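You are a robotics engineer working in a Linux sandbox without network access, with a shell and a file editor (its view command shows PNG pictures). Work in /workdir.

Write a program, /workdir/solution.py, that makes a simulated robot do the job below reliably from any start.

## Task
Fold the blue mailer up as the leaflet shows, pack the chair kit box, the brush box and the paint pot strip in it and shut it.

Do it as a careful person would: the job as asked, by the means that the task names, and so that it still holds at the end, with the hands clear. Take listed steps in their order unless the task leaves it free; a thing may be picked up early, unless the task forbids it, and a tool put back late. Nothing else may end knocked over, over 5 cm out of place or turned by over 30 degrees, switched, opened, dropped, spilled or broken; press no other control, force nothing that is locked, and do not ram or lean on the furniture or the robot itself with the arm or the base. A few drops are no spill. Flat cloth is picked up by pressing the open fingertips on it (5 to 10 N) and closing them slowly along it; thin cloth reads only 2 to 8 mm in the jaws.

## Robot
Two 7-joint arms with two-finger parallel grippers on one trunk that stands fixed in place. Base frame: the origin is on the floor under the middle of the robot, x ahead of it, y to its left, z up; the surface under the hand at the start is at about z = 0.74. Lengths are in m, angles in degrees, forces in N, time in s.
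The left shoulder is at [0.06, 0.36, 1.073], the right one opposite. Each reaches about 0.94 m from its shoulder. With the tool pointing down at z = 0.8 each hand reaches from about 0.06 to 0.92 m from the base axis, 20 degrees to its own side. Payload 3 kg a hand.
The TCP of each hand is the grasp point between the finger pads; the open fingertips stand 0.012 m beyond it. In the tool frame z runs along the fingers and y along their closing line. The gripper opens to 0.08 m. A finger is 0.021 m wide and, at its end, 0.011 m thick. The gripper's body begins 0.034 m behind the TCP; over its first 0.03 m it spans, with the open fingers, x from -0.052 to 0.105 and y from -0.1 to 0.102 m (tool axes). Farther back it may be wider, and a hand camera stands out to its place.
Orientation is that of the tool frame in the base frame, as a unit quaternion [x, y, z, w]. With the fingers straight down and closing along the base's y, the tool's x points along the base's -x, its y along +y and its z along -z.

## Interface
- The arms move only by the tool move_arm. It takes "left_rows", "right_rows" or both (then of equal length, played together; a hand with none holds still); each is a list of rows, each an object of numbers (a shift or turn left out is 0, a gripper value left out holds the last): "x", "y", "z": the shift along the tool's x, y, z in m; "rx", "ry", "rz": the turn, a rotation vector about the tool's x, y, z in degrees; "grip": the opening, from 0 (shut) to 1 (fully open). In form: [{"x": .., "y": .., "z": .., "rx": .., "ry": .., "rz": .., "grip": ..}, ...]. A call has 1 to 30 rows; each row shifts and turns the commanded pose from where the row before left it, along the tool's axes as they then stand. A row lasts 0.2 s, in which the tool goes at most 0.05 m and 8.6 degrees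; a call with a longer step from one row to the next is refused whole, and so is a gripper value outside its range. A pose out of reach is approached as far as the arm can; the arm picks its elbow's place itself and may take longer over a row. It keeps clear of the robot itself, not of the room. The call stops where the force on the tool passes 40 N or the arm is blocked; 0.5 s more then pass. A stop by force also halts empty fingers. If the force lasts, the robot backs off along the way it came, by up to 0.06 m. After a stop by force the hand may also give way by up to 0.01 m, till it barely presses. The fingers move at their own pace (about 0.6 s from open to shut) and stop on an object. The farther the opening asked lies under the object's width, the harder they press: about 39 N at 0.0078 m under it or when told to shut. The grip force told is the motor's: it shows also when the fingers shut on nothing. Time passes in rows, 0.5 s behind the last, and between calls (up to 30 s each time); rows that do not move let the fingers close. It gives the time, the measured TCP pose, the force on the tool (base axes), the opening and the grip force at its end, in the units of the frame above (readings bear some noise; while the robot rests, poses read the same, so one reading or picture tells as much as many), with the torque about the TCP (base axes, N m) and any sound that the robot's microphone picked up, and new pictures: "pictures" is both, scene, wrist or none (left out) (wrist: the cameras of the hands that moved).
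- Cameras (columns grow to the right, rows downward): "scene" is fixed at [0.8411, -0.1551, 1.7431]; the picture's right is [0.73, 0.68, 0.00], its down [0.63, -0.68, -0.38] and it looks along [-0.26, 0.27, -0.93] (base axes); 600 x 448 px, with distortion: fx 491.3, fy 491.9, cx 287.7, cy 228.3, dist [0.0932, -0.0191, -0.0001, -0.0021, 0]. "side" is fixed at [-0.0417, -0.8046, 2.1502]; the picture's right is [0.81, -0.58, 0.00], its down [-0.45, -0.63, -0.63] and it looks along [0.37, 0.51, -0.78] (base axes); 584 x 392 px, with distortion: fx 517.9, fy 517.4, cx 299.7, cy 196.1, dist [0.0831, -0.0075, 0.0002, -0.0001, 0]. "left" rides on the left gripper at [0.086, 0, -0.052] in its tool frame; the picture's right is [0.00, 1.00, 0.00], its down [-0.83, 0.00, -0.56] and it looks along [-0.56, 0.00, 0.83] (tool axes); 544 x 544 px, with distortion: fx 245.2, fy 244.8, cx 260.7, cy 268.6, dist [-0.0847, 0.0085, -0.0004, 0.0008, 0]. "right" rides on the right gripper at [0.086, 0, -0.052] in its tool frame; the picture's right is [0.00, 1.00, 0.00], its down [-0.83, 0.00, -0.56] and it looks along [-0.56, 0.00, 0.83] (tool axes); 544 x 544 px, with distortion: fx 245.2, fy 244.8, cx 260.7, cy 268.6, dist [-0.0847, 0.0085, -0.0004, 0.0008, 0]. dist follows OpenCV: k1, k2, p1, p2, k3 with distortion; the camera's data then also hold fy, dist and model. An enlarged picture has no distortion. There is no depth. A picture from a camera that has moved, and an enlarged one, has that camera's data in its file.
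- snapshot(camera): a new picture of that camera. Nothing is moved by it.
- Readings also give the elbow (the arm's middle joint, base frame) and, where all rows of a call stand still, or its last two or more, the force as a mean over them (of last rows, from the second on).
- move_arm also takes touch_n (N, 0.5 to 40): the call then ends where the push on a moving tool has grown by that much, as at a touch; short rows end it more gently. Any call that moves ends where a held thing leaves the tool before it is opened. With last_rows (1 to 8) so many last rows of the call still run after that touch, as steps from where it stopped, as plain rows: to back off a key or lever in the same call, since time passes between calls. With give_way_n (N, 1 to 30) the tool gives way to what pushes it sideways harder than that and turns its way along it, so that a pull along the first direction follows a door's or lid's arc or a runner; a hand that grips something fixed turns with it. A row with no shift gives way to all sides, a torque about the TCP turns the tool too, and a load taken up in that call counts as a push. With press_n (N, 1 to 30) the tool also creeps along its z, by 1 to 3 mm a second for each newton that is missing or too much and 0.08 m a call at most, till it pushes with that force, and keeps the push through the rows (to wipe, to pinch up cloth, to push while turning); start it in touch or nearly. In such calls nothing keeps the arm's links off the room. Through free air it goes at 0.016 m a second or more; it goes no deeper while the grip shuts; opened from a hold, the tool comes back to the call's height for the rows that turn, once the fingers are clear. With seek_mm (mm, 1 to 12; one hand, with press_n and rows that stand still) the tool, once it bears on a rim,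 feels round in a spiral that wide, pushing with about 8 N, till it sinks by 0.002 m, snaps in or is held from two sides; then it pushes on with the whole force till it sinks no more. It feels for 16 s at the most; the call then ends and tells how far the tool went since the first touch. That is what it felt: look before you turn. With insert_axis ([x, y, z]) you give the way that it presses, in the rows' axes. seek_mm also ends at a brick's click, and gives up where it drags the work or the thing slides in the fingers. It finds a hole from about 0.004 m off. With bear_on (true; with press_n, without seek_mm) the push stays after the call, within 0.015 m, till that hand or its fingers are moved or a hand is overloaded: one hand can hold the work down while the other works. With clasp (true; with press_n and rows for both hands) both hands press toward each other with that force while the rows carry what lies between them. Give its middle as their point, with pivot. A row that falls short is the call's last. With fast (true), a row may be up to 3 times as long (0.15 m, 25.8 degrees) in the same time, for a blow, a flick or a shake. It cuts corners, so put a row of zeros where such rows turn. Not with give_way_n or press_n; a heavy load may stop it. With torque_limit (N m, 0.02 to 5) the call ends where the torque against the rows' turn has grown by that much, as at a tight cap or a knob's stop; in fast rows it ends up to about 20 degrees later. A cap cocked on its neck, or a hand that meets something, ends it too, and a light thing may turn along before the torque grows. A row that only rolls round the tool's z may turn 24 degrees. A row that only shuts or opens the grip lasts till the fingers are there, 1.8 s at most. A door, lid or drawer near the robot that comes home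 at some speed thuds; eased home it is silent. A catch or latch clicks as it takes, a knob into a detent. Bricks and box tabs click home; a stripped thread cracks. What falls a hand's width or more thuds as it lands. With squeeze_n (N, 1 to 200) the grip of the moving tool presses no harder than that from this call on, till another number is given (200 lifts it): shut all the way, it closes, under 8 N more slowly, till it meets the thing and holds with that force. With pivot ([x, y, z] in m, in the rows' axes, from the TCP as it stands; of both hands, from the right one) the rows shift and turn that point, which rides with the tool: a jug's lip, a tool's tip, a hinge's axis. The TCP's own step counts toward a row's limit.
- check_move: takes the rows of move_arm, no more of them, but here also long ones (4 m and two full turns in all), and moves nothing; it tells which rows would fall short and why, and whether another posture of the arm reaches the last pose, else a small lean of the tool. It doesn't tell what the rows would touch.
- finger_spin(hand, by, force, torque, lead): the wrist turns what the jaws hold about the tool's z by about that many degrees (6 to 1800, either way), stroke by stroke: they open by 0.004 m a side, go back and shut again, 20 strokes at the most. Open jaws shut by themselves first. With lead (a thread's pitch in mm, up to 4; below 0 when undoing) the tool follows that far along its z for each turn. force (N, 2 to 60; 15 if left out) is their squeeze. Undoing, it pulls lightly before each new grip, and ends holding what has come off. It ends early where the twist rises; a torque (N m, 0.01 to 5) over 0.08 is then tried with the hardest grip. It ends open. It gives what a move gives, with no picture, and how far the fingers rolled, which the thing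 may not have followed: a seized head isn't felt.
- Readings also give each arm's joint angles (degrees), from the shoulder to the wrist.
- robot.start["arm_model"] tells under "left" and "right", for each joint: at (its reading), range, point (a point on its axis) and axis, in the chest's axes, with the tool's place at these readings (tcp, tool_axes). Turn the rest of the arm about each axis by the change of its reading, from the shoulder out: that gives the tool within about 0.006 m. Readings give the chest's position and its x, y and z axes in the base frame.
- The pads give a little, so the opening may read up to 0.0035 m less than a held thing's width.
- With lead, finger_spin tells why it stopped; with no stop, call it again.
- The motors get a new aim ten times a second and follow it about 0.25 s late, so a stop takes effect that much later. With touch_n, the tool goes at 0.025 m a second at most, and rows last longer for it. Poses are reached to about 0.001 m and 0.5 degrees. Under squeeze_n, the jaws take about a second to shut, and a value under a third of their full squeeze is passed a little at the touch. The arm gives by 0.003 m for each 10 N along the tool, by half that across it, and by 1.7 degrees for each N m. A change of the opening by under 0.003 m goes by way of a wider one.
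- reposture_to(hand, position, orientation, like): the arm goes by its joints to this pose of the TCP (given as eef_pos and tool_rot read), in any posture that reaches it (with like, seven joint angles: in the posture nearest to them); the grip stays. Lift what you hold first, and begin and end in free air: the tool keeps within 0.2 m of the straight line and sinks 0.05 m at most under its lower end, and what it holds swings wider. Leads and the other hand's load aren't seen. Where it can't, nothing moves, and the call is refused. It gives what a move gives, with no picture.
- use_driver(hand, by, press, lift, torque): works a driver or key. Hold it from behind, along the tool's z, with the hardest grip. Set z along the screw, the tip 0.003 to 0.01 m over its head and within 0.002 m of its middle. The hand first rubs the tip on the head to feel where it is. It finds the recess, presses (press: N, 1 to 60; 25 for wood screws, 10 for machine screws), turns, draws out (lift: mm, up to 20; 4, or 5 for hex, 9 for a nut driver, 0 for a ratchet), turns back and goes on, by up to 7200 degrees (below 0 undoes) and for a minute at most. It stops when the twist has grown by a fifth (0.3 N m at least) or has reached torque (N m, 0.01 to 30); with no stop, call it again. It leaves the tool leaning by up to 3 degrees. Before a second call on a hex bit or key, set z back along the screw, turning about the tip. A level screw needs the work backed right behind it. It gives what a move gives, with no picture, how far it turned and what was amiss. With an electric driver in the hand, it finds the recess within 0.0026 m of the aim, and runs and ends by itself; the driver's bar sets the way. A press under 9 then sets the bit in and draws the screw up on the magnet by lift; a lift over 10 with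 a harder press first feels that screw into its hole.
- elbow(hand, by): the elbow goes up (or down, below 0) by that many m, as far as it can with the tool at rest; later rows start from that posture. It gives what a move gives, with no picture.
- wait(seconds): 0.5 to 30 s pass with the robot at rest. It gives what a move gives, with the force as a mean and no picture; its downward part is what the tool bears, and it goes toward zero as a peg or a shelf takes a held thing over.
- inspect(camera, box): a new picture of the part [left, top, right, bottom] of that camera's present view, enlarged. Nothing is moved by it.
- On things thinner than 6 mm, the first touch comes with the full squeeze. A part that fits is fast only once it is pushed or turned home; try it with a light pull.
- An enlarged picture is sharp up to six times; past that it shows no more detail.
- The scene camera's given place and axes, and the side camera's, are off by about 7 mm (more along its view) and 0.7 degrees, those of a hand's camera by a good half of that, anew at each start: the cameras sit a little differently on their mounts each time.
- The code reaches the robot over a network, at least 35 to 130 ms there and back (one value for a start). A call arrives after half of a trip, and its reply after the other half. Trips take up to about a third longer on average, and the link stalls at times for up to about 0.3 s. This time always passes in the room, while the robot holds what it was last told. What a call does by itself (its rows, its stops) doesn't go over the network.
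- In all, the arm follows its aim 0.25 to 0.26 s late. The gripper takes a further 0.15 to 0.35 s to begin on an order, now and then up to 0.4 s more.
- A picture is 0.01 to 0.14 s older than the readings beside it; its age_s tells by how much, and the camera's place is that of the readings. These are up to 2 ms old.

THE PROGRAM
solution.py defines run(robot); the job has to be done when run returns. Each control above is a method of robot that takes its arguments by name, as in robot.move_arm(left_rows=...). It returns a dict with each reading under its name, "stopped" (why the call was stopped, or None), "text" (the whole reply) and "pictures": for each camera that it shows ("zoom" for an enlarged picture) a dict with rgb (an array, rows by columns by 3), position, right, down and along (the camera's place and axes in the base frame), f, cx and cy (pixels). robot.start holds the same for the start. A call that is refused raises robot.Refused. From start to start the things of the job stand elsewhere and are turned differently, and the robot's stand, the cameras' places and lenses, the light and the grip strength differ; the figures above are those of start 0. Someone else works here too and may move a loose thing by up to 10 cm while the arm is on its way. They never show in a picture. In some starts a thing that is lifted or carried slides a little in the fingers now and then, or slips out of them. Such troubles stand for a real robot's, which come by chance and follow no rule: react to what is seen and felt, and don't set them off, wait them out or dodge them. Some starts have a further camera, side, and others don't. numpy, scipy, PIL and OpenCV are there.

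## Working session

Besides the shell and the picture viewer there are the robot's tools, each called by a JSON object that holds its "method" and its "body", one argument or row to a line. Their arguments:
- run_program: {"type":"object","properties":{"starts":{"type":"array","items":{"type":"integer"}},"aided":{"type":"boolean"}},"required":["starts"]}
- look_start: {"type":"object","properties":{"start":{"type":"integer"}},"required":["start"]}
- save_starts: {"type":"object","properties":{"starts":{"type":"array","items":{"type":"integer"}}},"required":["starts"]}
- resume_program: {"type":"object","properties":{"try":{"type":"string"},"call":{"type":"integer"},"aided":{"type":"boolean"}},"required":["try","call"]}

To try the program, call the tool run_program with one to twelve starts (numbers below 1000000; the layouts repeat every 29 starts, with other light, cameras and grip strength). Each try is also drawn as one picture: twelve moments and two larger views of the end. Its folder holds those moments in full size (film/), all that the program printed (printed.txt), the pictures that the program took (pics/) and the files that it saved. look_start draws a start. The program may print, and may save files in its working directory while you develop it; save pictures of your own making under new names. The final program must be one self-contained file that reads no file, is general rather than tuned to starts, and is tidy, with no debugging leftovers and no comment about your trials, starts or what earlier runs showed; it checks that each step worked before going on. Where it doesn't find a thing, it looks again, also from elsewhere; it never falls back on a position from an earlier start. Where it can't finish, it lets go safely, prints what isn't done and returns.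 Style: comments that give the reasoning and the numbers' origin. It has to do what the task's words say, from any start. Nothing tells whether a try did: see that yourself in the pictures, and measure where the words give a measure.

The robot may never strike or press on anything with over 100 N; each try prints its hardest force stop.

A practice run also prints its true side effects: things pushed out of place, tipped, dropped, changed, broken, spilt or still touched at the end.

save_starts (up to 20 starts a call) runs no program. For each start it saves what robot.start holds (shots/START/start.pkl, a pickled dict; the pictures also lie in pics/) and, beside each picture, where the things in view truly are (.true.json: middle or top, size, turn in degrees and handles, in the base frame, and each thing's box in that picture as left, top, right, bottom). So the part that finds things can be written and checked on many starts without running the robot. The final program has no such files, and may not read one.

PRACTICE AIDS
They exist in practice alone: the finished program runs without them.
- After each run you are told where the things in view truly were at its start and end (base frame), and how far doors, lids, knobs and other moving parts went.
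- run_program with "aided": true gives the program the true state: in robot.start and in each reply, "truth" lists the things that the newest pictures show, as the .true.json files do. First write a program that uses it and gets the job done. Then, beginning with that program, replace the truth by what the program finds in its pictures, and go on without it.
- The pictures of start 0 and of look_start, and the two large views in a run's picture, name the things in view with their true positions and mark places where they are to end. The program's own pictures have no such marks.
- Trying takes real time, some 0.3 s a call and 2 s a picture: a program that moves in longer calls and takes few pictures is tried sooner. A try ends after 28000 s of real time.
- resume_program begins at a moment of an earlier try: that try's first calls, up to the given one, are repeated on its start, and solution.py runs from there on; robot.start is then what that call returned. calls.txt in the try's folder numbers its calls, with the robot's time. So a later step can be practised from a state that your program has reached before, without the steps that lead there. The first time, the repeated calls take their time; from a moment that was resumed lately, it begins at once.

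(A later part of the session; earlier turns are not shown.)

```bash
cd /workdir; ls dev runs | head -120; wc -l dev/*.py
```

```text
dev:
ch.py
e1.py
e10.py
e11.py
e12.py
e13.py
e14.py
e15.py
e16.py
e17.py
e18.py
e19.py
e2.py
e20.py
e21.py
e22.py
e3.py
e4.py
e5.py
e6.py
e7.py
e8.py
e9.py
f
layouts.py
lg
lib.py
mk.sh
ortho.py
rs.py
sim.py
t1.py

runs:
003_start25
004_start25
005_start25
006_start25
007_start25
008_start25
009_start25
010_start25
011_start25
012_start25
013_start25
014_start25
015_start25
016_start25
017_start25
018_start25
019_start25
020_start25
021_start25
022_start25
023_start25
024_start25
025_start25
026_start25
027_start25
028_start25
029_start25
030_start25
031_start25
032_start25
033_start25
034_start25
035_start25
036_start25
037_start25
038_start25
039_start25
040_start25
041_start25
042_start25
043_start25
044_start25
045_start25
  254 dev/ch.py
   23 dev/e1.py
   31 dev/e10.py
   51 dev/e11.py
   31 dev/e12.py
   15 dev/e13.py
   20 dev/e14.py
   13 dev/e15.py
   14 dev/e16.py
   25 dev/e17.py
    7 dev/e18.py
   10 dev/e19.py
   32 dev/e2.py
   14 dev/e20.py
   18 dev/e21.py
    7 dev/e22.py
   15 dev/e3.py
   22 dev/e4.py
   18 dev/e5.py
   39 dev/e6.py
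   29 dev/e7.py
   36 dev/e8.py
   30 dev/e9.py
   15 dev/layouts.py
  130 dev/lib.py
   22 dev/ortho.py
   28 dev/rs.py
  228 dev/sim.py
   19 dev/t1.py
 1196 total
```

```bash
cd /workdir; cat dev/lib.py
```

```text
import numpy as np, cv2, json, pickle
from scipy.spatial.transform import Rotation as Rot
np.set_printoptions(precision=4, suppress=True, linewidth=160)
X,Y,Z=np.eye(3)
def rot(axis,deg):
    a=np.asarray(axis,float); return Rot.from_rotvec(a/np.linalg.norm(a)*np.radians(deg)).as_matrix()
def unit(v):
    v=np.asarray(v,float); return v/np.linalg.norm(v)
def frame(z,y):
    z=unit(z); y=np.asarray(y,float); y=unit(y-z*(y@z)); return np.column_stack([np.cross(y,z),y,z])
DOWN=frame(-Z,Y)
class Bot:
    def __init__(s,robot):
        s.r=robot; s.last=robot.start; s.n=0
        s.cmd={}; s.grip={}; s.err={'left':np.zeros(3),'right':np.zeros(3)}
        for h in('left','right'):
            s.sync(h); s.grip[h]=float(np.clip(s.last[h+'_finger_gap']/0.08,0,1))
    def pose(s,h): return np.array(s.last[h+'_eef_pos']),Rot.from_quat(s.last[h+'_tool_rot']).as_matrix()
    def sync(s,h):
        p,R=s.pose(h); F=s.F(h)*(np.linalg.norm(s.F(h))>2.5); s.cmd[h]=(p-R@((R.T@F)*(0.00015,0.00015,0.0003)),R)
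    def F(s,h): return np.array(s.last[h+'_contact_force'])
    def line(s,a,b,step=0.04,turn=7.0,n=None):
        (p0,R0),(p1,R1)=a,b
        w=Rot.from_matrix(R0.T@R1).as_rotvec()
        if n is None: n=max(1,int(np.ceil(max(np.linalg.norm(p1-p0)/step,np.degrees(np.linalg.norm(w))/turn))))
        return [(p0+(p1-p0)*k/n,R0@Rot.from_rotvec(w*k/n).as_matrix()) for k in range(1,n+1)]
    def rows(s,h,poses):
        p,R=s.cmd[h]; out=[]
        for q in poses:
            d=R.T@(q[0]-p); w=np.degrees(Rot.from_matrix(R.T@q[1]).as_rotvec())
            row=dict(x=float(d[0]),y=float(d[1]),z=float(d[2]),rx=float(w[0]),ry=float(w[1]),rz=float(w[2]))
            if len(q)>2 and q[2] is not None: row['grip']=float(q[2])
            out.append(row); p,R=q[0],q[1]
        return out
    def play(s,paths,**kw):
        n=max(len(v) for v in paths.values())
        paths={h:list(v)+[v[-1][:2]]*(n-len(v)) for h,v in paths.items()}
        pics=kw.pop('pictures',None)
        for i in range(0,n,30):
            a={h+'_rows':s.rows(h,v[i:i+30]) for h,v in paths.items()}
            if pics and i+30>=n: a['pictures']=pics
            s.last=s.r.move_arm(**a,**kw); s.n+=1
            note=extra(s.last)
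            for h,v in paths.items():
                s.cmd[h]=v[i:i+30][-1][:2]; s.err[h]=s.pose(h)[0]-s.cmd[h][0]
                if s.last['stopped'] or 'out of reach' in note or 'press_n' in kw or np.linalg.norm(s.F(h))<2.5: s.sync(h)
            if note: print('  ',note[:150])
            if s.last['stopped']:
                if 'passed its limit' in s.last['stopped']: raise RuntimeError('force stop')
                return s.last
        return s.last
    def path(s,h,pts,step=0.04,turn=7.0):
        a=s.cmd[h]; out=[]
        for b in pts:
            b2=(np.array(b[0],float),b[1]); seg=s.line(a,b2,step,turn)
            if len(b)>2: seg[0]=seg[0]+(b[2],)
            out+=seg; a=b2
        return out
    def go(s,h,*pts,step=0.04,turn=7.0,**kw): return s.play({h:s.path(h,pts,step,turn)},**kw)
    def setgrip(s,h,g,**kw): return s.play({h:[s.cmd[h]+(g,)]},**kw)
    def call(s,name,**kw):
        r=getattr(s.r,name)(**kw); s.n+=1
        if 'left_eef_pos' in r: s.last=r
        return r
    def show(s,h,tag='',M=None):
        p,R=s.pose(h); e=s.err[h]; F=s.F(h)
        if M is not None: p=M.loc(p); e=M.R.T@e; F=M.R.T@F
        print(f"#{s.n} {tag} {h[0]} p={np.round(p*1000,1)} err={np.round(e*1000,1)} F={np.round(F,1)} T={np.linalg.norm(s.last[h+'_torque']):.2f} gap={s.last[h+'_finger_gap']*1000:.1f} q={np.round(s.last[h+'_joint angles']).astype(int).tolist()}")
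class Fr:
    def __init__(s,c,yaw): s.c=np.array(c,float); s.yaw=yaw; s.R=rot(Z,yaw)
    def P(s,x,y,z): return s.c+s.R@np.array([x,y,z])/1000.
    def loc(s,p): return s.R.T@(np.array(p)-s.c)
    def T(s,z,y): return s.R@frame(z,y)
def things(r):
    t=r.get('truth',[])
    if isinstance(t,dict): t=t.get('things',t)
    return {x['name']:x for x in t}
def angles(r):
    t=things(r)
    o=' '.join(''.join(w[0] for w in n.split()[2:]).upper()+f"={x['now']:.0f}" for n,x in sorted(t.items()) if 'now' in x)
    if 'blue mailer' in t: m=t['blue mailer']; o+=f" | {m['centre']} yaw {m['yaw']} tilt {m['tilt']}"
    return o
def mailer(r):
    m=things(r)['blue mailer']; return Fr([m['centre'][0],m['centre'][1],0.74],m['yaw'])
def project(pic,P):
    P=np.asarray(P,float)-pic['position']; z=P@pic['along']; x=P@pic['right']/z; y=P@pic['down']/z
    if 'dist' in pic:
        k1,k2,p1,p2,k3=pic['dist']; r2=x*x+y*y; k=1+r2*(k1+r2*(k2+r2*k3))
        x,y=x*k+2*p1*x*y+p2*(r2+2*x*x),y*k+p1*(r2+2*y*y)+2*p2*x*y
    return np.stack([pic['cx']+pic['f']*x,pic['cy']+pic.get('fy',pic['f'])*y],-1)
CAM=np.array([0.086,0,-0.052]); CAM_ALONG=unit([-0.563,0,0.8264])
def cam_pose(eye,target,right):
    """tool pose that puts the hand camera at eye, looking at target"""
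    a=unit(np.array(target)-eye); R=frame(a,right)@frame(CAM_ALONG,Y).T
    return np.array(eye)-R@CAM,R

TIP=np.array([0,0,0.012])
def tip(p,R,off=TIP): return (np.array(p)-R@off,R)
def see(b,tag='',cam='scene'):
    r=b.call('snapshot',camera=cam); print(f'   [{b.n}] {tag}:',angles(r)); return r

def extra(r):
    return ' | '.join(l for l in r['text'].split('\n') if not l.startswith(('time','left_','right_','chest','left joints allow','right joints allow','stops so far')))
def lean(M,az,t):
    """tool frame whose body leans by t degrees toward azimuth az (mailer frame), camera on the upper side"""
    d=np.array([np.cos(np.radians(az)),np.sin(np.radians(az)),0]); t=np.radians(t)
    z=-Z*np.cos(t)-d*np.sin(t); x=-d*np.cos(t)+Z*np.sin(t)
    return M.R@np.column_stack([x,np.cross(z,x),z])
_LOG=open('log.txt','w') if __name__ not in('lib','__main__') else None
if _LOG:
    _print=print
    def print(*a): _print(*a,file=_LOG,flush=True)
def still(b,h,n=2,**kw): return b.play({h:[b.cmd[h]]*n},**kw)
def bear(b,h,n=15,rows=8):
    R=b.cmd[h][1]
    still(b,h,4,press_n=6,insert_axis=[float(v) for v in R.T@(-Z)])
    r=b.play({h:[b.cmd[h]]*rows},press_n=n,bear_on=True,insert_axis=[float(v) for v in R.T@(-Z)]); b.sync(h); return r

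def ang(r,n): return things(r).get('blue mailer '+n,{'now':np.nan})['now']
def drag_to(b,h,c,yaw,n=6,N=5,gain=1.9):
    for k in range(n):
        M=mailer(see(b,'drag'))
        d=np.array(c)-M.c[:2]; da=(yaw-M.yaw+180)%360-180
        if np.linalg.norm(d)<0.005 and abs(da)<4: return M
        R0=M.R@frame(-Z,-Y); R1=rot(Z,da*gain)@R0
        d=d*gain; d*=min(1,0.08/np.linalg.norm(d)); s=M.P(0,0,7)
        b.go(h,tip(s+0.04*Z,R0)+(1,)); b.go(h,tip(s,R0),step=0.02); still(b,h,6,press_n=N); b.sync(h); b.show(h,'down',M)
        p=b.cmd[h][0]; q=p+np.append(d,0)
        b.go(h,(q,R1),step=0.008,turn=3,press_n=N); b.sync(h); b.show(h,'dragged',M); q=b.cmd[h][0]; b.go(h,(q+0.03*Z,R1),(q+(0.03,-0.15,0.08),R1))
    return mailer(see(b))
```

```bash
cd /workdir; cat dev/ch.py
```

```text
OTHER={'left':'right','right':'left'}; SIDE={'left':-1,'right':1}
def cs(a): return np.cos(np.radians(a)),np.sin(np.radians(a))
GR={'right':dict(x=62,r=62,ob=0),'left':dict(x=55,r=52,ob=20)}
def hold(M,h,a,hy=-51.5,hz=1.5,wall=None,back=0):
    """pinch on the front wall; hinge at (hy,hz), tool plane at angle a, wall at angle wall"""
    s=SIDE[h]; c,n=cs(a if wall is None else wall); g=GR[h]
    R=M.R@rot(X,90-a)@rot(Y,s*g['ob'])@frame(-Z,-Y*s)
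    return (M.P(s*g['x'],hy-g['r']*c,hz+g['r']*n)-back/1000*R[:,2],R)
def park(b,h):
    b.go(h,((0.45,-0.42*SIDE[h],1.05),DOWN))
def low(p,R):
    """pose whose lowest fingertip corner is at the height of p"""
    return tip(np.array(p)+Z*(0.0105*abs(R[2,0])+0.011*abs(R[2,1])),R)
def down(b,h): return [float(v) for v in b.cmd[h][1].T@-Z]
def pin(b,h,M,x,y,az,t,N):
    R=lean(M,az,t); b.go(h,low(M.P(x,y,110),R)+(0,),low(M.P(x,y,25),R)); b.go(h,low(M.P(x,y,8),R),step=0.01)
    still(b,h,4,press_n=6,insert_axis=down(b,h)); still(b,h,5,press_n=N,insert_axis=down(b,h),bear_on=True)
    for k in range(2):
        F=b.F(h)*(1,1,0)
        if np.linalg.norm(F)<2: break
        p,R=b.cmd[h]; b.play({h:[(p+F/3500,R)]*3},press_n=N,insert_axis=down(b,h),bear_on=True)
    b.sync(h); b.show(h,'pin',M)
def unpin(b,h):
    p,R=b.cmd[h]; b.go(h,(p+0.02*Z,R),(p+np.array([0.02,-0.08*SIDE[h],0.14]),R))
def seat(b,M,h,N=5,a=90):
    still(b,h,10,press_n=N,insert_axis=down(b,h)); b.sync(h); b.show(h,'seat',M)
    GR[h]['r']=(M.loc(b.pose(h)[0])[2]*1000-1.5)/cs(a)[1]
A0=55
def fork(b,M,st):
    h='right'; pin(b,'left',M,-25,100,160,28,25)
    p,R=hold(M,h,35,wall=-8)
    b.go(h,(p+np.array([-0.04,0,0.1]),R,0.9),(p+np.array([-0.04,0,0.0]),R),step=0.03); b.go(h,(p,R),hold(M,h,35,wall=20),step=0.01)
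    b.play({h:[(q[0],q[1],0.9-0.81*k/11) for k,q in enumerate(b.line(b.cmd[h],hold(M,h,40),n=12))]}); b.setgrip(h,0); b.show(h,'pinch',M); st('pinch')
    b.play({h:[hold(M,h,40+(A0-40)*f/52,51.5-(103+f/20)*cs(f)[0],1.5+(103+f/20)*cs(f)[1]) for f in np.linspace(4,52,13)]}); b.show(h,'page',M); st('page')
    b.play({h:[hold(M,h,A0,51.5-104*cs(f)[0],1.5+104*cs(f)[1]) for f in np.linspace(48,26,5)]})
    unpin(b,'left'); st('unpinned')
def backwall(b,M,E,st,BE=92,PH=56):
    h='right'
    N=Fr([E-0.010-0.1186,max(0.02,M.c[1]-0.06),0.74],-90)
    def link(t):
        be,ph=BE*t,26+(PH-26)*t
        return hold(N,h,A0,118.6-67.1*cs(be)[0]-103*cs(ph)[0],1.5-67.1*cs(be)[1]+103*cs(ph)[1])
    b.go(h,link(0),step=0.02); st('out')
    pin(b,'left',N,-20,195,135,20,25); st('pinned')
    for t0,t1 in((0.05,0.35),(0.4,0.7),(0.73,0.85),(0.88,1)):
        b.play({h:[link(t) for t in np.linspace(t0,t1,6)]}); b.show(h,'link',N); b.show('left','',N); st(f'fold {t1}')
    b.play({h:[link(t) for t in np.linspace(0.95,0.55,6)]}); st('back')
    unpin(b,'left'); park(b,'left'); st('free')
    B=Fr([E+0.085,M.c[1],0.74],-90)
    p,R=b.cmd[h]; b.go(h,(p+0.075*Z,R),hold(B,h,A0,hz=110),step=0.03); st('over')
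    b.go(h,hold(B,h,90,hz=5),step=0.01); seat(b,B,h); st('down')
    return B
def pivot(b,M,h,ob):
    """turn the hand about its closing line within the pinch"""
    GR[h]['ob']=ob; b.go(h,hold(M,h,90,hz=0.5),turn=4); b.show(h,'pivot',M)
def work(M,h,t,p=0):
    """closing line across the side wall, body leaning t outward and p to the front"""
    return M.R@rot(X,p)@rot(Y,SIDE[h]*t)@frame(-Z,-X)
def face(M,h,x,y,z,R,off):
    """pose with the fingertip point that lies off (mm) inboard of the tool's axis at (x outward,y,z)"""
    return tip(M.P(SIDE[h]*x,y,z),R,np.array([0,SIDE[h]*off/1000,0.012]))
def ear(b,M,h,e,st,lam=0,top=170,z=38,rho=30,t=22,p=0):
    R=work(M,h,t,p); hy=51.5+z*np.tan(np.radians(lam))
    def at(a,up=0):
        c,s=cs(a); k=1.5+10.5*abs(c)
        return face(M,h,85+rho*c+k*s,e*(hy-rho*s+k*c),z+up,R,11)
    y=e*(hy+38)
    b.go(h,face(M,h,150,y,130,R,11)+(0,),face(M,h,150,y,z,R,11)); b.go(h,face(M,h,116,y,z,R,11),at(0),step=0.01)
    b.play({h:[at(a) for a in np.arange(10,top+1,10)]}); b.show(h,'ear',M); st('ear held')
    b.play({h:[at(a) for a in np.arange(top-10,60,-10)]}); b.go(h,at(70,50),step=0.02); st('ear')
def tilt(M,h,f,a=90):
    """holder pose with the base tipped up about its back edge"""
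    return hold(M,h,a,51.5-103*cs(f)[0],0.5+103*cs(f)[1])
def tipped(y,z,f):
    c,s=cs(f); return 51.5-(51.5-y)*c+z*s,(51.5-y)*s+z*c
def raise_side(b,M,h,st,dx=0,dz=0,F=32,t=48):
    o=OTHER[h]; R=lean(M,90-90*SIDE[h],t)
    def on(x,z,f=F,y=-32): return tip(M.P(SIDE[h]*(x+dx),*np.add(tipped(y,z,f),(0,dz))),R,np.array([0.0105,0,0.012]))
    p=on(250,-16); b.go(h,(p[0]+0.12*Z,p[1],0),p)
    b.play({o:[tilt(M,o,f) for f in np.linspace(3,F,8)]}); b.go(h,on(214,-16),step=0.012); st('under')
    def lift(a,f,r=104): return on(88+r*cs(a)[0],1.5+r*cs(a)[1],f,-32+a*0.2)
    b.go(h,on(205,5),lift(19,F),step=0.008); st('ramp')
    b.play({h:[lift(a,f) for a,f in zip(np.linspace(22,50,10),np.linspace(F*.9,0,10))],o:[tilt(M,o,f,90-(F-f)/4) for f in np.linspace(F*.9,0,10)]}); st('lowered')
    b.play({h:[lift(a,0) for a in np.linspace(57,97,7)]}); b.play({o:[hold(M,o,a,hz=0.5) for a in np.linspace(85,91,3)]}); st('upright')
    b.go(h,on(60,94,0,-12),on(50,80,0,-12),step=0.008); st('over')
    b.go(h,on(70,105,0,-12),on(130,112,0,-12),on(190,110,0,-12),on(210,150,0,-12),step=0.02); st('raised')
# outer pad's end: x outward, z; lean; gap
ROLL=np.array([(200,85,40,56),(165,55,42,56),(135,32,45,56),(113,44,45,54),(100,50,45,54),(90,52,45,54),(90,52,35,50),(90,50,25,44),(90,45,15,38),(90,38,7,30),(90,35,2,20),(90,34,0,11)],float)
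def roll(b,M,h,st,dx=0,dz=0):
    def at(x,z,t,g): return face(M,h,x+dx,-3,z+dz,work(M,h,t),-g/2)+(g/80,)
    b.go(h,at(200,140,40,56),at(*ROLL[0]))
    for k in range(len(ROLL)-1):
        b.play({h:[at(*(ROLL[k]+(ROLL[k+1]-ROLL[k])*u)) for u in np.linspace(0.25,1,4)]})
        if k in(1,4,6,8): st(f'down {k}')
    b.setgrip(h,0); b.show(h,'squeezed',M); st('squeezed')
    b.setgrip(h,0.35); b.go(h,at(99,110,0,28)); st('rolled')
def lidpt(B,L,v,n=0):
    """(y,z) of the point v along the lid and n off its inner face"""
    c,s=cs(B+L); return 51.5+67.1*cs(B)[0]+v*c-n*s,1.5+67.1*cs(B)[1]+v*s+n*c
def lift_lid(b,M,h,st,L=-35,t=62,top=100):
    R=lean(M,90-90*SIDE[h],t)
    def at(B,x=108,n=-20): return tip(M.P(SIDE[h]*x,*lidpt(B,L,52,n)),R)
    b.go(h,(M.P(SIDE[h]*230,-30,170),DOWN,0),tip(M.P(SIDE[h]*200,100,140),R),at(45,180),at(45),step=0.03); st('under wing')
    b.play({h:[at(B) for B in np.linspace(50,top,12)]}); b.show(h,'lifted',M); st('lifted')
    return at
def overfold_front(b,M,st,N=20):
    h='right'; pin(b,'left',M,-140,-10,180,30,25)
    b.play({h:[hold(M,h,a,hz=0.5) for a in np.linspace(84,62,4)]}); b.setgrip(h,0.45)
    p,R=b.cmd[h]; R1=work(M,h,12)
    def at(a,k=0):
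        c,s=cs(a); return tip(M.P(42,-51.5-54*c-(1.5+k)*s,1.5+54*s-(1.5+k)*c),R1,np.array([-0.0105,0,0.012]))
    b.go(h,(p-0.05*R[:,2],R),tip(M.P(42,-125,100),R1)+(0,),tip(M.P(42,-125,35),R1)); st('before')
    b.go(h,at(90),step=0.01); b.play({h:[at(a) for a in np.linspace(97,138,7)]}); b.show(h,'138',M); st('138')
    ax=[float(v) for v in R1.T@M.R@np.array([0,0.3,-0.954])]
    for n in N: still(b,h,5,press_n=n,insert_axis=ax); b.show(h,n,M); st(n)
    b.play({h:[at(a) for a in np.linspace(135,90,7)]}); b.go(h,tip(M.P(42,-85,50),R1),tip(M.P(42,-85,100),R1),step=0.015); st('over')
    GR[h].update(r=57,ob=30); p,R=hold(M,h,90,hz=1)
    b.go(h,(p-0.05*R[:,2],R,0.6),(p,R),step=0.02); b.setgrip(h,0); b.show(h,'repinch',M); unpin(b,'left'); st('repinched')
def tuckpose(M,h,B,L,T=0,x=58,u=44,e=None):
    y,z=lidpt(B,L,99.5); c,s=cs(B+L+T)
    return (M.P(SIDE[h]*x,y+u*c,z+u*s),M.R@rot(X,(B+L+T if e is None else e)-90)@M.R.T@lean(M,90-90*SIDE[h],90))
def take_tuck(b,M,h,st,B0,L0,B1=94,L1=-24,T1=22):
    b.go(h,(M.P(SIDE[h]*230,-30,170),DOWN,1),tuckpose(M,h,B0+15,L0+5,x=170,e=55),tuckpose(M,h,B0+5,L0,x=130,e=42),tuckpose(M,h,B0+5,L0,e=42),step=0.03); st('at tuck')
    b.setgrip(h,0); b.show(h,'tuck',M); st('tuck pinched')
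    B0+=5; T0=42-B0-L0
    b.play({h:[tuckpose(M,h,B0+(B1-B0)*u,L0+(L1-L0)*u*u,T0+(T1-T0)*u) for u in np.linspace(0.1,1,10)]}); b.show(h,'up',M); st('back up')
def straddle(M,h,x,z,t,g,y=-3): return face(M,h,x,y,z,work(M,h,t),-g/2)+(g/80,)
def roll(b,M,h,st,y=-14):
    at=lambda *a: straddle(M,h,*a,y=y)
    b.go(h,at(200,140,40,56),at(*ROLL[0]))
    W=np.r_[ROLL[:9],[(90.5,36,4,36),(91,29,0,33)]]
    for k in range(len(W)-1):
        b.play({h:[at(*(W[k]+(W[k+1]-W[k])*u)) for u in np.linspace(0.25,1,4)]})
        if k in(1,4,6,7,9): st(f'down {k}')
    for N in (6,15):
        still(b,h,10,press_n=N); b.show(h,'',M); st(N)
    for g0,g1 in((33,22),(22,14),(14,9)):
        p,R=b.cmd[h]; b.play({h:[(p+M.R@X*SIDE[h]*(g0-g)/2000,R,g/80) for g in np.linspace(g0,g1,5)[1:]]},press_n=15); b.show(h,'',M); st(g1)
def side_pin(b,M,h,y=-22,N=22,x=84.5):
    R=lean(M,90-90*SIDE[h],82); at=lambda x,z: tip(M.P(SIDE[h]*x,y,z),R,np.array([-0.0105,0,0.012]))
    b.go(h,at(x+70,120)+(0,),at(x,95)); b.go(h,at(x,74),step=0.01)
    still(b,h,4,press_n=6,insert_axis=down(b,h)); still(b,h,5,press_n=N,insert_axis=down(b,h),bear_on=True); b.sync(h); b.show(h,'side pin',M)
def side_unpin(b,M,h):
    p,R=b.cmd[h]; b.go(h,(p+0.02*Z,R),(p+M.R@X*SIDE[h]*0.1+0.09*Z,R),(M.P(SIDE[h]*300,-30,230),DOWN))
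def wingpose(M,h,B,lam,a,n,phi,gap=0,v=52,off=None):
    """tool turned by phi about the wing's crease; the TCP, or with off the outer finger's end, at (a,n)"""
    s=SIDE[h]; V=np.array([0,*cs(lam)]); N=np.cross(X,V); c,k=cs(phi)
    y=s*N*c-X*k; R=M.R@frame(np.cross(-Y,y),y); p=M.P(s*(77.2+a),*lidpt(B,lam-B,v,n))
    return ((p,R) if off is None else tip(p,R,np.array([0,-s*(gap/2+off)/1000,0.012])))+(gap/80,)
def wing(b,M,h,st,B=84,lam=35,end=-15):
    W=lambda *a,**k: wingpose(M,h,B,*a,**k)
    arc=lambda w,phi,g: W(lam,47*cs(w)[0],47*cs(w)[1],phi,g)
    b.go(h,W(lam,110,70,60,70),W(lam,85,25,38,70),arc(0,38,70),step=0.03); st('round wing')
    b.play({h:[arc(38*u,38,70-62*u) for u in np.linspace(0.1,1,10)]}); st('pinch')
    b.play({h:[arc(w,w,8) for w in np.linspace(44,104,10)]}); b.show(h,'',M); st('104')
    def push(w,l,phi,g=26): c,s=cs(w); return W(l,38*c+1.5*s,38*s-1.5*c,phi,g,off=0)
    b.play({h:[push(104,lam,104,g) for g in (8,14,20,26,26)]}); st('opened')
    b.play({h:[push(104+46*u,lam+(end+10-lam)*u,104-20*u) for u in np.linspace(0.1,1,10)]}); st('150')
    b.play({h:[W(end+10-10*u,-32-4*u,20-19*u,84,26,off=0) for u in np.linspace(0.2,1,5)]}); b.show(h,'',M); st('flat')
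    b.play({h:[push(160-70*u,end+(lam-end)*u,84) for u in np.linspace(0.1,1,10)]}); st('back')
    b.go(h,W(lam,10,85,84,26,off=0),W(lam,90,110,84,26,off=0),step=0.02); st('wing')
def grab(b,M,h,N=12,a=87):
    GR[h].update(x=55,r=57,ob=30); p,R=hold(M,h,a,hz=1.5)
    b.go(h,(p-0.06*R[:,2]+0.06*Z,R,0.6),(p-0.04*R[:,2],R)); b.go(h,(p,R),step=0.02); b.setgrip(h,0)
    b.go(h,hold(M,h,90,hz=1.5)); still(b,h,5,press_n=N,insert_axis=down(b,h),bear_on=True); b.sync(h); b.show(h,'grab',M)
def letgo(b,M,h):
    p,R=b.pose(h); b.go(h,(p,R)); b.setgrip(h,0.4); b.go(h,(p-0.07*R[:,2],R),(M.P(SIDE[h]*280,-50,230),DOWN))
def wing(b,M,h,st,B=86,lam=35,end=-22):
    W=lambda *a,**k: wingpose(M,h,B,*a,v=57,**k)
    arc=lambda w,phi,g: W(lam,50*cs(w)[0],50*cs(w)[1],phi,g)
    b.go(h,W(lam,110,70,60,70),W(lam,85,25,38,70),arc(0,38,70),step=0.03); st('round wing')
    b.play({h:[arc(38*u,38,70-62*u) for u in np.linspace(0.1,1,10)]}); st('pinch')
    b.play({h:[arc(w,w,8) for w in np.linspace(44,104,10)]}); b.show(h,'',M); st('104')
    def push(w,l,phi,g=20):
        c,s=cs(w); return W(l,43*c+1.5*s+11*cs(max(0,min(90,(w-phi-70)*5)))[1]*-1,43*s-1.5*c,phi,g,off=0)
    b.play({h:[push(104,lam,104,g) for g in (12,16,20,20)]})
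    b.play({h:[push(104+50*u,lam+(end+14-lam)*u,104-4*u) for u in np.linspace(0.1,1,10)]}); st('154')
    b.play({h:[W(end+14-14*u,-40-8*u,20-19*u,100-10*u,20,off=0) for u in np.linspace(0.2,1,5)]}); b.show(h,'',M); st('flat')
    b.play({h:[push(160-70*u,end+(lam-8-end)*u,90) for u in np.linspace(0.1,1,10)]}); st('back')
    b.go(h,W(lam,10,85,84,20,off=0),W(lam,90,110,84,20,off=0),step=0.02); st('wing')
PUSH=np.array([(-10,42,100,0),(-23,38,85,.15),(-35,32,72,.35),(-46,25,66,.55),(-54,16,66,.75),(-57,6,66,1)])
def wing(b,M,h,st,B=86,lam=35,end=-22):
    W=lambda *a,**k: wingpose(M,h,B,*a,v=57,**k)
    arc=lambda w,phi,g: W(lam,50*cs(w)[0],50*cs(w)[1],phi,g)
    b.go(h,W(lam,110,70,60,70),W(lam,85,25,38,70),arc(0,38,70),step=0.03); st('round wing')
    b.play({h:[arc(38*u,38,70-62*u) for u in np.linspace(0.1,1,10)]}); st('pinch')
    b.play({h:[arc(w,w,8) for w in np.linspace(44,100,10)]}); b.show(h,'',M); st('100')
    push=lambda a,n,phi,u,g=24,l=lam: W(l+(end-l)*u,a,n,phi,g,off=0)
    b.play({h:[push(*PUSH[0],g) for g in (12,16,20,24)]})
    b.go(h,*[push(*k) for k in PUSH[1:4]],step=0.008,turn=4); st('150')
    b.go(h,*[push(*k) for k in PUSH[4:]],step=0.008,turn=4); b.show(h,'',M); st('flat')
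    b.go(h,*[push(a,n,66,u,l=lam-8) for a,n,_,u in PUSH[-2::-1]],step=0.012); st('back')
    b.go(h,W(lam,10,50,66,24,off=0),W(lam,20,85,66,24,off=0),W(lam,90,110,66,24,off=0),step=0.02); st('wing')
PUSH=np.array([(19,41,0),(4,44,0),(-10,43,.05),(-23,39,.18),(-35,33,.36),(-46,25,.55),(-54,16,.75),(-57,6,1)])
def wing(b,M,h,st,B=86,lam=35,end=-22):
    W=lambda *a,**k: wingpose(M,h,B,*a,v=57,**k)
    arc=lambda w,phi,g: W(lam,50*cs(w)[0],50*cs(w)[1],phi,g)
    b.go(h,W(lam,110,70,60,70),W(lam,85,25,38,70),arc(0,38,70),step=0.03); st('round wing')
    b.play({h:[arc(38*u,38,70-62*u) for u in np.linspace(0.1,1,10)]+[arc(w,w,8) for w in np.linspace(44,66,5)]}); st('66')
    push=lambda a,n,u,l=lam: W(l+(end-l)*u,a,n,66,24,off=0)
    b.go(h,*[push(*k) for k in PUSH[:3]],step=0.005); st('100')
    b.go(h,*[push(*k) for k in PUSH[3:6]],step=0.008,turn=4); st('150')
    b.go(h,*[push(*k) for k in PUSH[6:]],step=0.008,turn=4); b.show(h,'',M); st('flat')
    b.go(h,*[push(*k,l=lam-8) for k in PUSH[-2:0:-1]],step=0.012); st('back')
    b.go(h,W(lam,10,50,66,24,off=0),W(lam,20,85,66,24,off=0),W(lam,90,110,66,24,off=0),step=0.02); st('wing')
def shut(b,M,h,st,B=86,lam=28,x=6):
    R=M.R@frame(-Z,-Y*SIDE[h])
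    def at(yb,z,g): return tip(M.P(SIDE[h]*x,yb-g/2,z),R)+(g/80,)
    def behind(l,dz,dy): y,z=lidpt(B,l-B,99.5); return at(y+dy,z+dz,80)
    def ridge(e,T,D,B=89):
        y,z=lidpt(B,180-e-B,99.5); (c,s),(c2,s2)=cs(e),cs(T-e)
        yb=y+(D*c+1.5)/s; return at(yb,z-D,min(80,yb-y+(D*c2+1.5)/s2))
    b.go(h,behind(lam,110,40),behind(lam,26,40)); st('behind')
    b.go(h,behind(lam,24,5),behind(45,20,-2),behind(60,14,-4),behind(75,5,-3),behind(90,-12,1.5),step=0.012); st('upright')
    K=np.array([(90,55,12),(75,60,14),(60,75,16),(52,86,19),(45,98,22),(38,109,24),(30,110,24),(20,106,19)],float)
    for k in range(len(K)-1):
        b.play({h:[ridge(*(K[k]+(K[k+1]-K[k])*u)) for u in np.linspace(0.25,1,4)]})
        if k: st(f'e={K[k+1,0]}')
    b.go(h,at(-5,92,80),at(-22,96,80),at(-26,76,80),step=0.006); st('low')
    still(b,h,6,press_n=6); b.show(h,'',M); st('pressed')
    b.go(h,at(-26,130,80)); st('shut')
def shut(b,M,h,st,B=86,lam=28,x=50,dy=0,dz=0):
    def pose(P,psi,g,x=x,t=90): return tip(M.P(SIDE[h]*x,P[0]+dy,P[1]+dz),M.R@rot(X,psi-180)@M.R.T@lean(M,90-90*SIDE[h],t))+(g/80,)
    def under(l,psi,n=-15,**k): return pose(lidpt(B,l-B,76,n),psi,0,**k)
    def jaws(A,psi,g): c,s=cs(psi); return pose(np.add(A,(g/2*c+10.5*s,g/2*s-10.5*c)),psi,g)
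    def ridge(e,T,u,w=24,B=89):
        l=180-e; A=np.array(lidpt(B,l-B,99.5-w,-1.5)); c,s=cs(l+T); d=np.add(lidpt(B,l-B,99.5),(u*c+1.5*s,u*s-1.5*c))-A
        return jaws(A,np.degrees(np.arctan2(d[1],d[0]))%360,np.linalg.norm(d))
    b.go(h,under(lam+40,180,x=180),under(lam,180,-36,x=130),under(lam,180,-36),step=0.03); st('under')
    b.go(h,*[under(lam+(110-lam)*u,175-60*u) for u in np.linspace(0,1,8)],step=0.012); st('upright')
    K=np.array([(70,12,30),(62,40,42),(52,76,42),(44,98,42),(37,109,42),(30,109,40),(24,107,29)],float)
    A=lidpt(B,110-B,80,-1.5); b.play({h:[jaws(A,115,g) for g in np.linspace(0,50,6)]})
    for k in range(len(K)-1):
        b.go(h,*[ridge(*(K[k]+(K[k+1]-K[k])*u)) for u in np.linspace(0.2,1,5)])
        st(f'e={K[k+1,0]}')
    A=lidpt(89,67,75,-1.5); b.go(h,jaws(A,178,64),step=0.005)
    b.play({h:[jaws(lidpt(89,67+22*u,75,-1.5),178+2*u,64) for u in np.linspace(0.1,1,10)]}); st('low')
    still(b,h,6,press_n=6,insert_axis=down(b,h)); b.show(h,'',M); st('pressed')
    p,R=b.cmd[h]; b.go(h,(p+0.05*Z,R)); st('shut')
def shut(b,M,h,st,B=86,lam=28,x=50,dy=0,dz=0,G=46):
    def pose(P,psi,g,x=x,t=90): return tip(M.P(SIDE[h]*x,P[0]+dy,P[1]+dz),M.R@rot(X,psi-180)@M.R.T@lean(M,90-90*SIDE[h],t))+(g/80,)
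    def under(l,psi,n=-15,**k): return pose(lidpt(B,l-B,76,n),psi,0,**k)
    def jaws(e,w,psi,g=G): c,s=cs(psi); return pose(np.add(lidpt(89,91-e,99.5-w,-1.5),(g/2*c+10.5*s,g/2*s-10.5*c)),psi,g)
    def ridge(e,T,w): return jaws(e,w,180-e+T-np.degrees(np.arcsin(((w+1.5*np.tan(np.radians(T/2)))*cs(T)[1])/G)))
    b.go(h,under(lam+40,180,x=180),under(lam,180,-36,x=130),under(lam,180,-36),step=0.03); st('under')
    b.go(h,*[under(lam+(110-lam)*u,175-55*u) for u in np.linspace(0,1,8)],step=0.012); st('upright')
    K=np.array([(68,20,22),(60,50,22),(52,78,24),(44,98,28),(37,109,34),(30,109,37),(22,107,42)],float)
    b.play({h:[jaws(68,22,122,g) for g in np.linspace(0,G,6)]})
    for k in range(len(K)-1):
        b.go(h,*[ridge(*(K[k]+(K[k+1]-K[k])*u)) for u in np.linspace(0.2,1,5)])
        st(f'e={K[k+1,0]}')
    b.play({h:[jaws(22-21*u,42-8*u,198-16*u) for u in np.linspace(0.1,1,10)]}); st('low')
    still(b,h,6,press_n=6,insert_axis=down(b,h)); b.show(h,'',M); st('pressed')
    p,R=b.cmd[h]; b.go(h,(p+0.05*Z,R)); st('shut')
```

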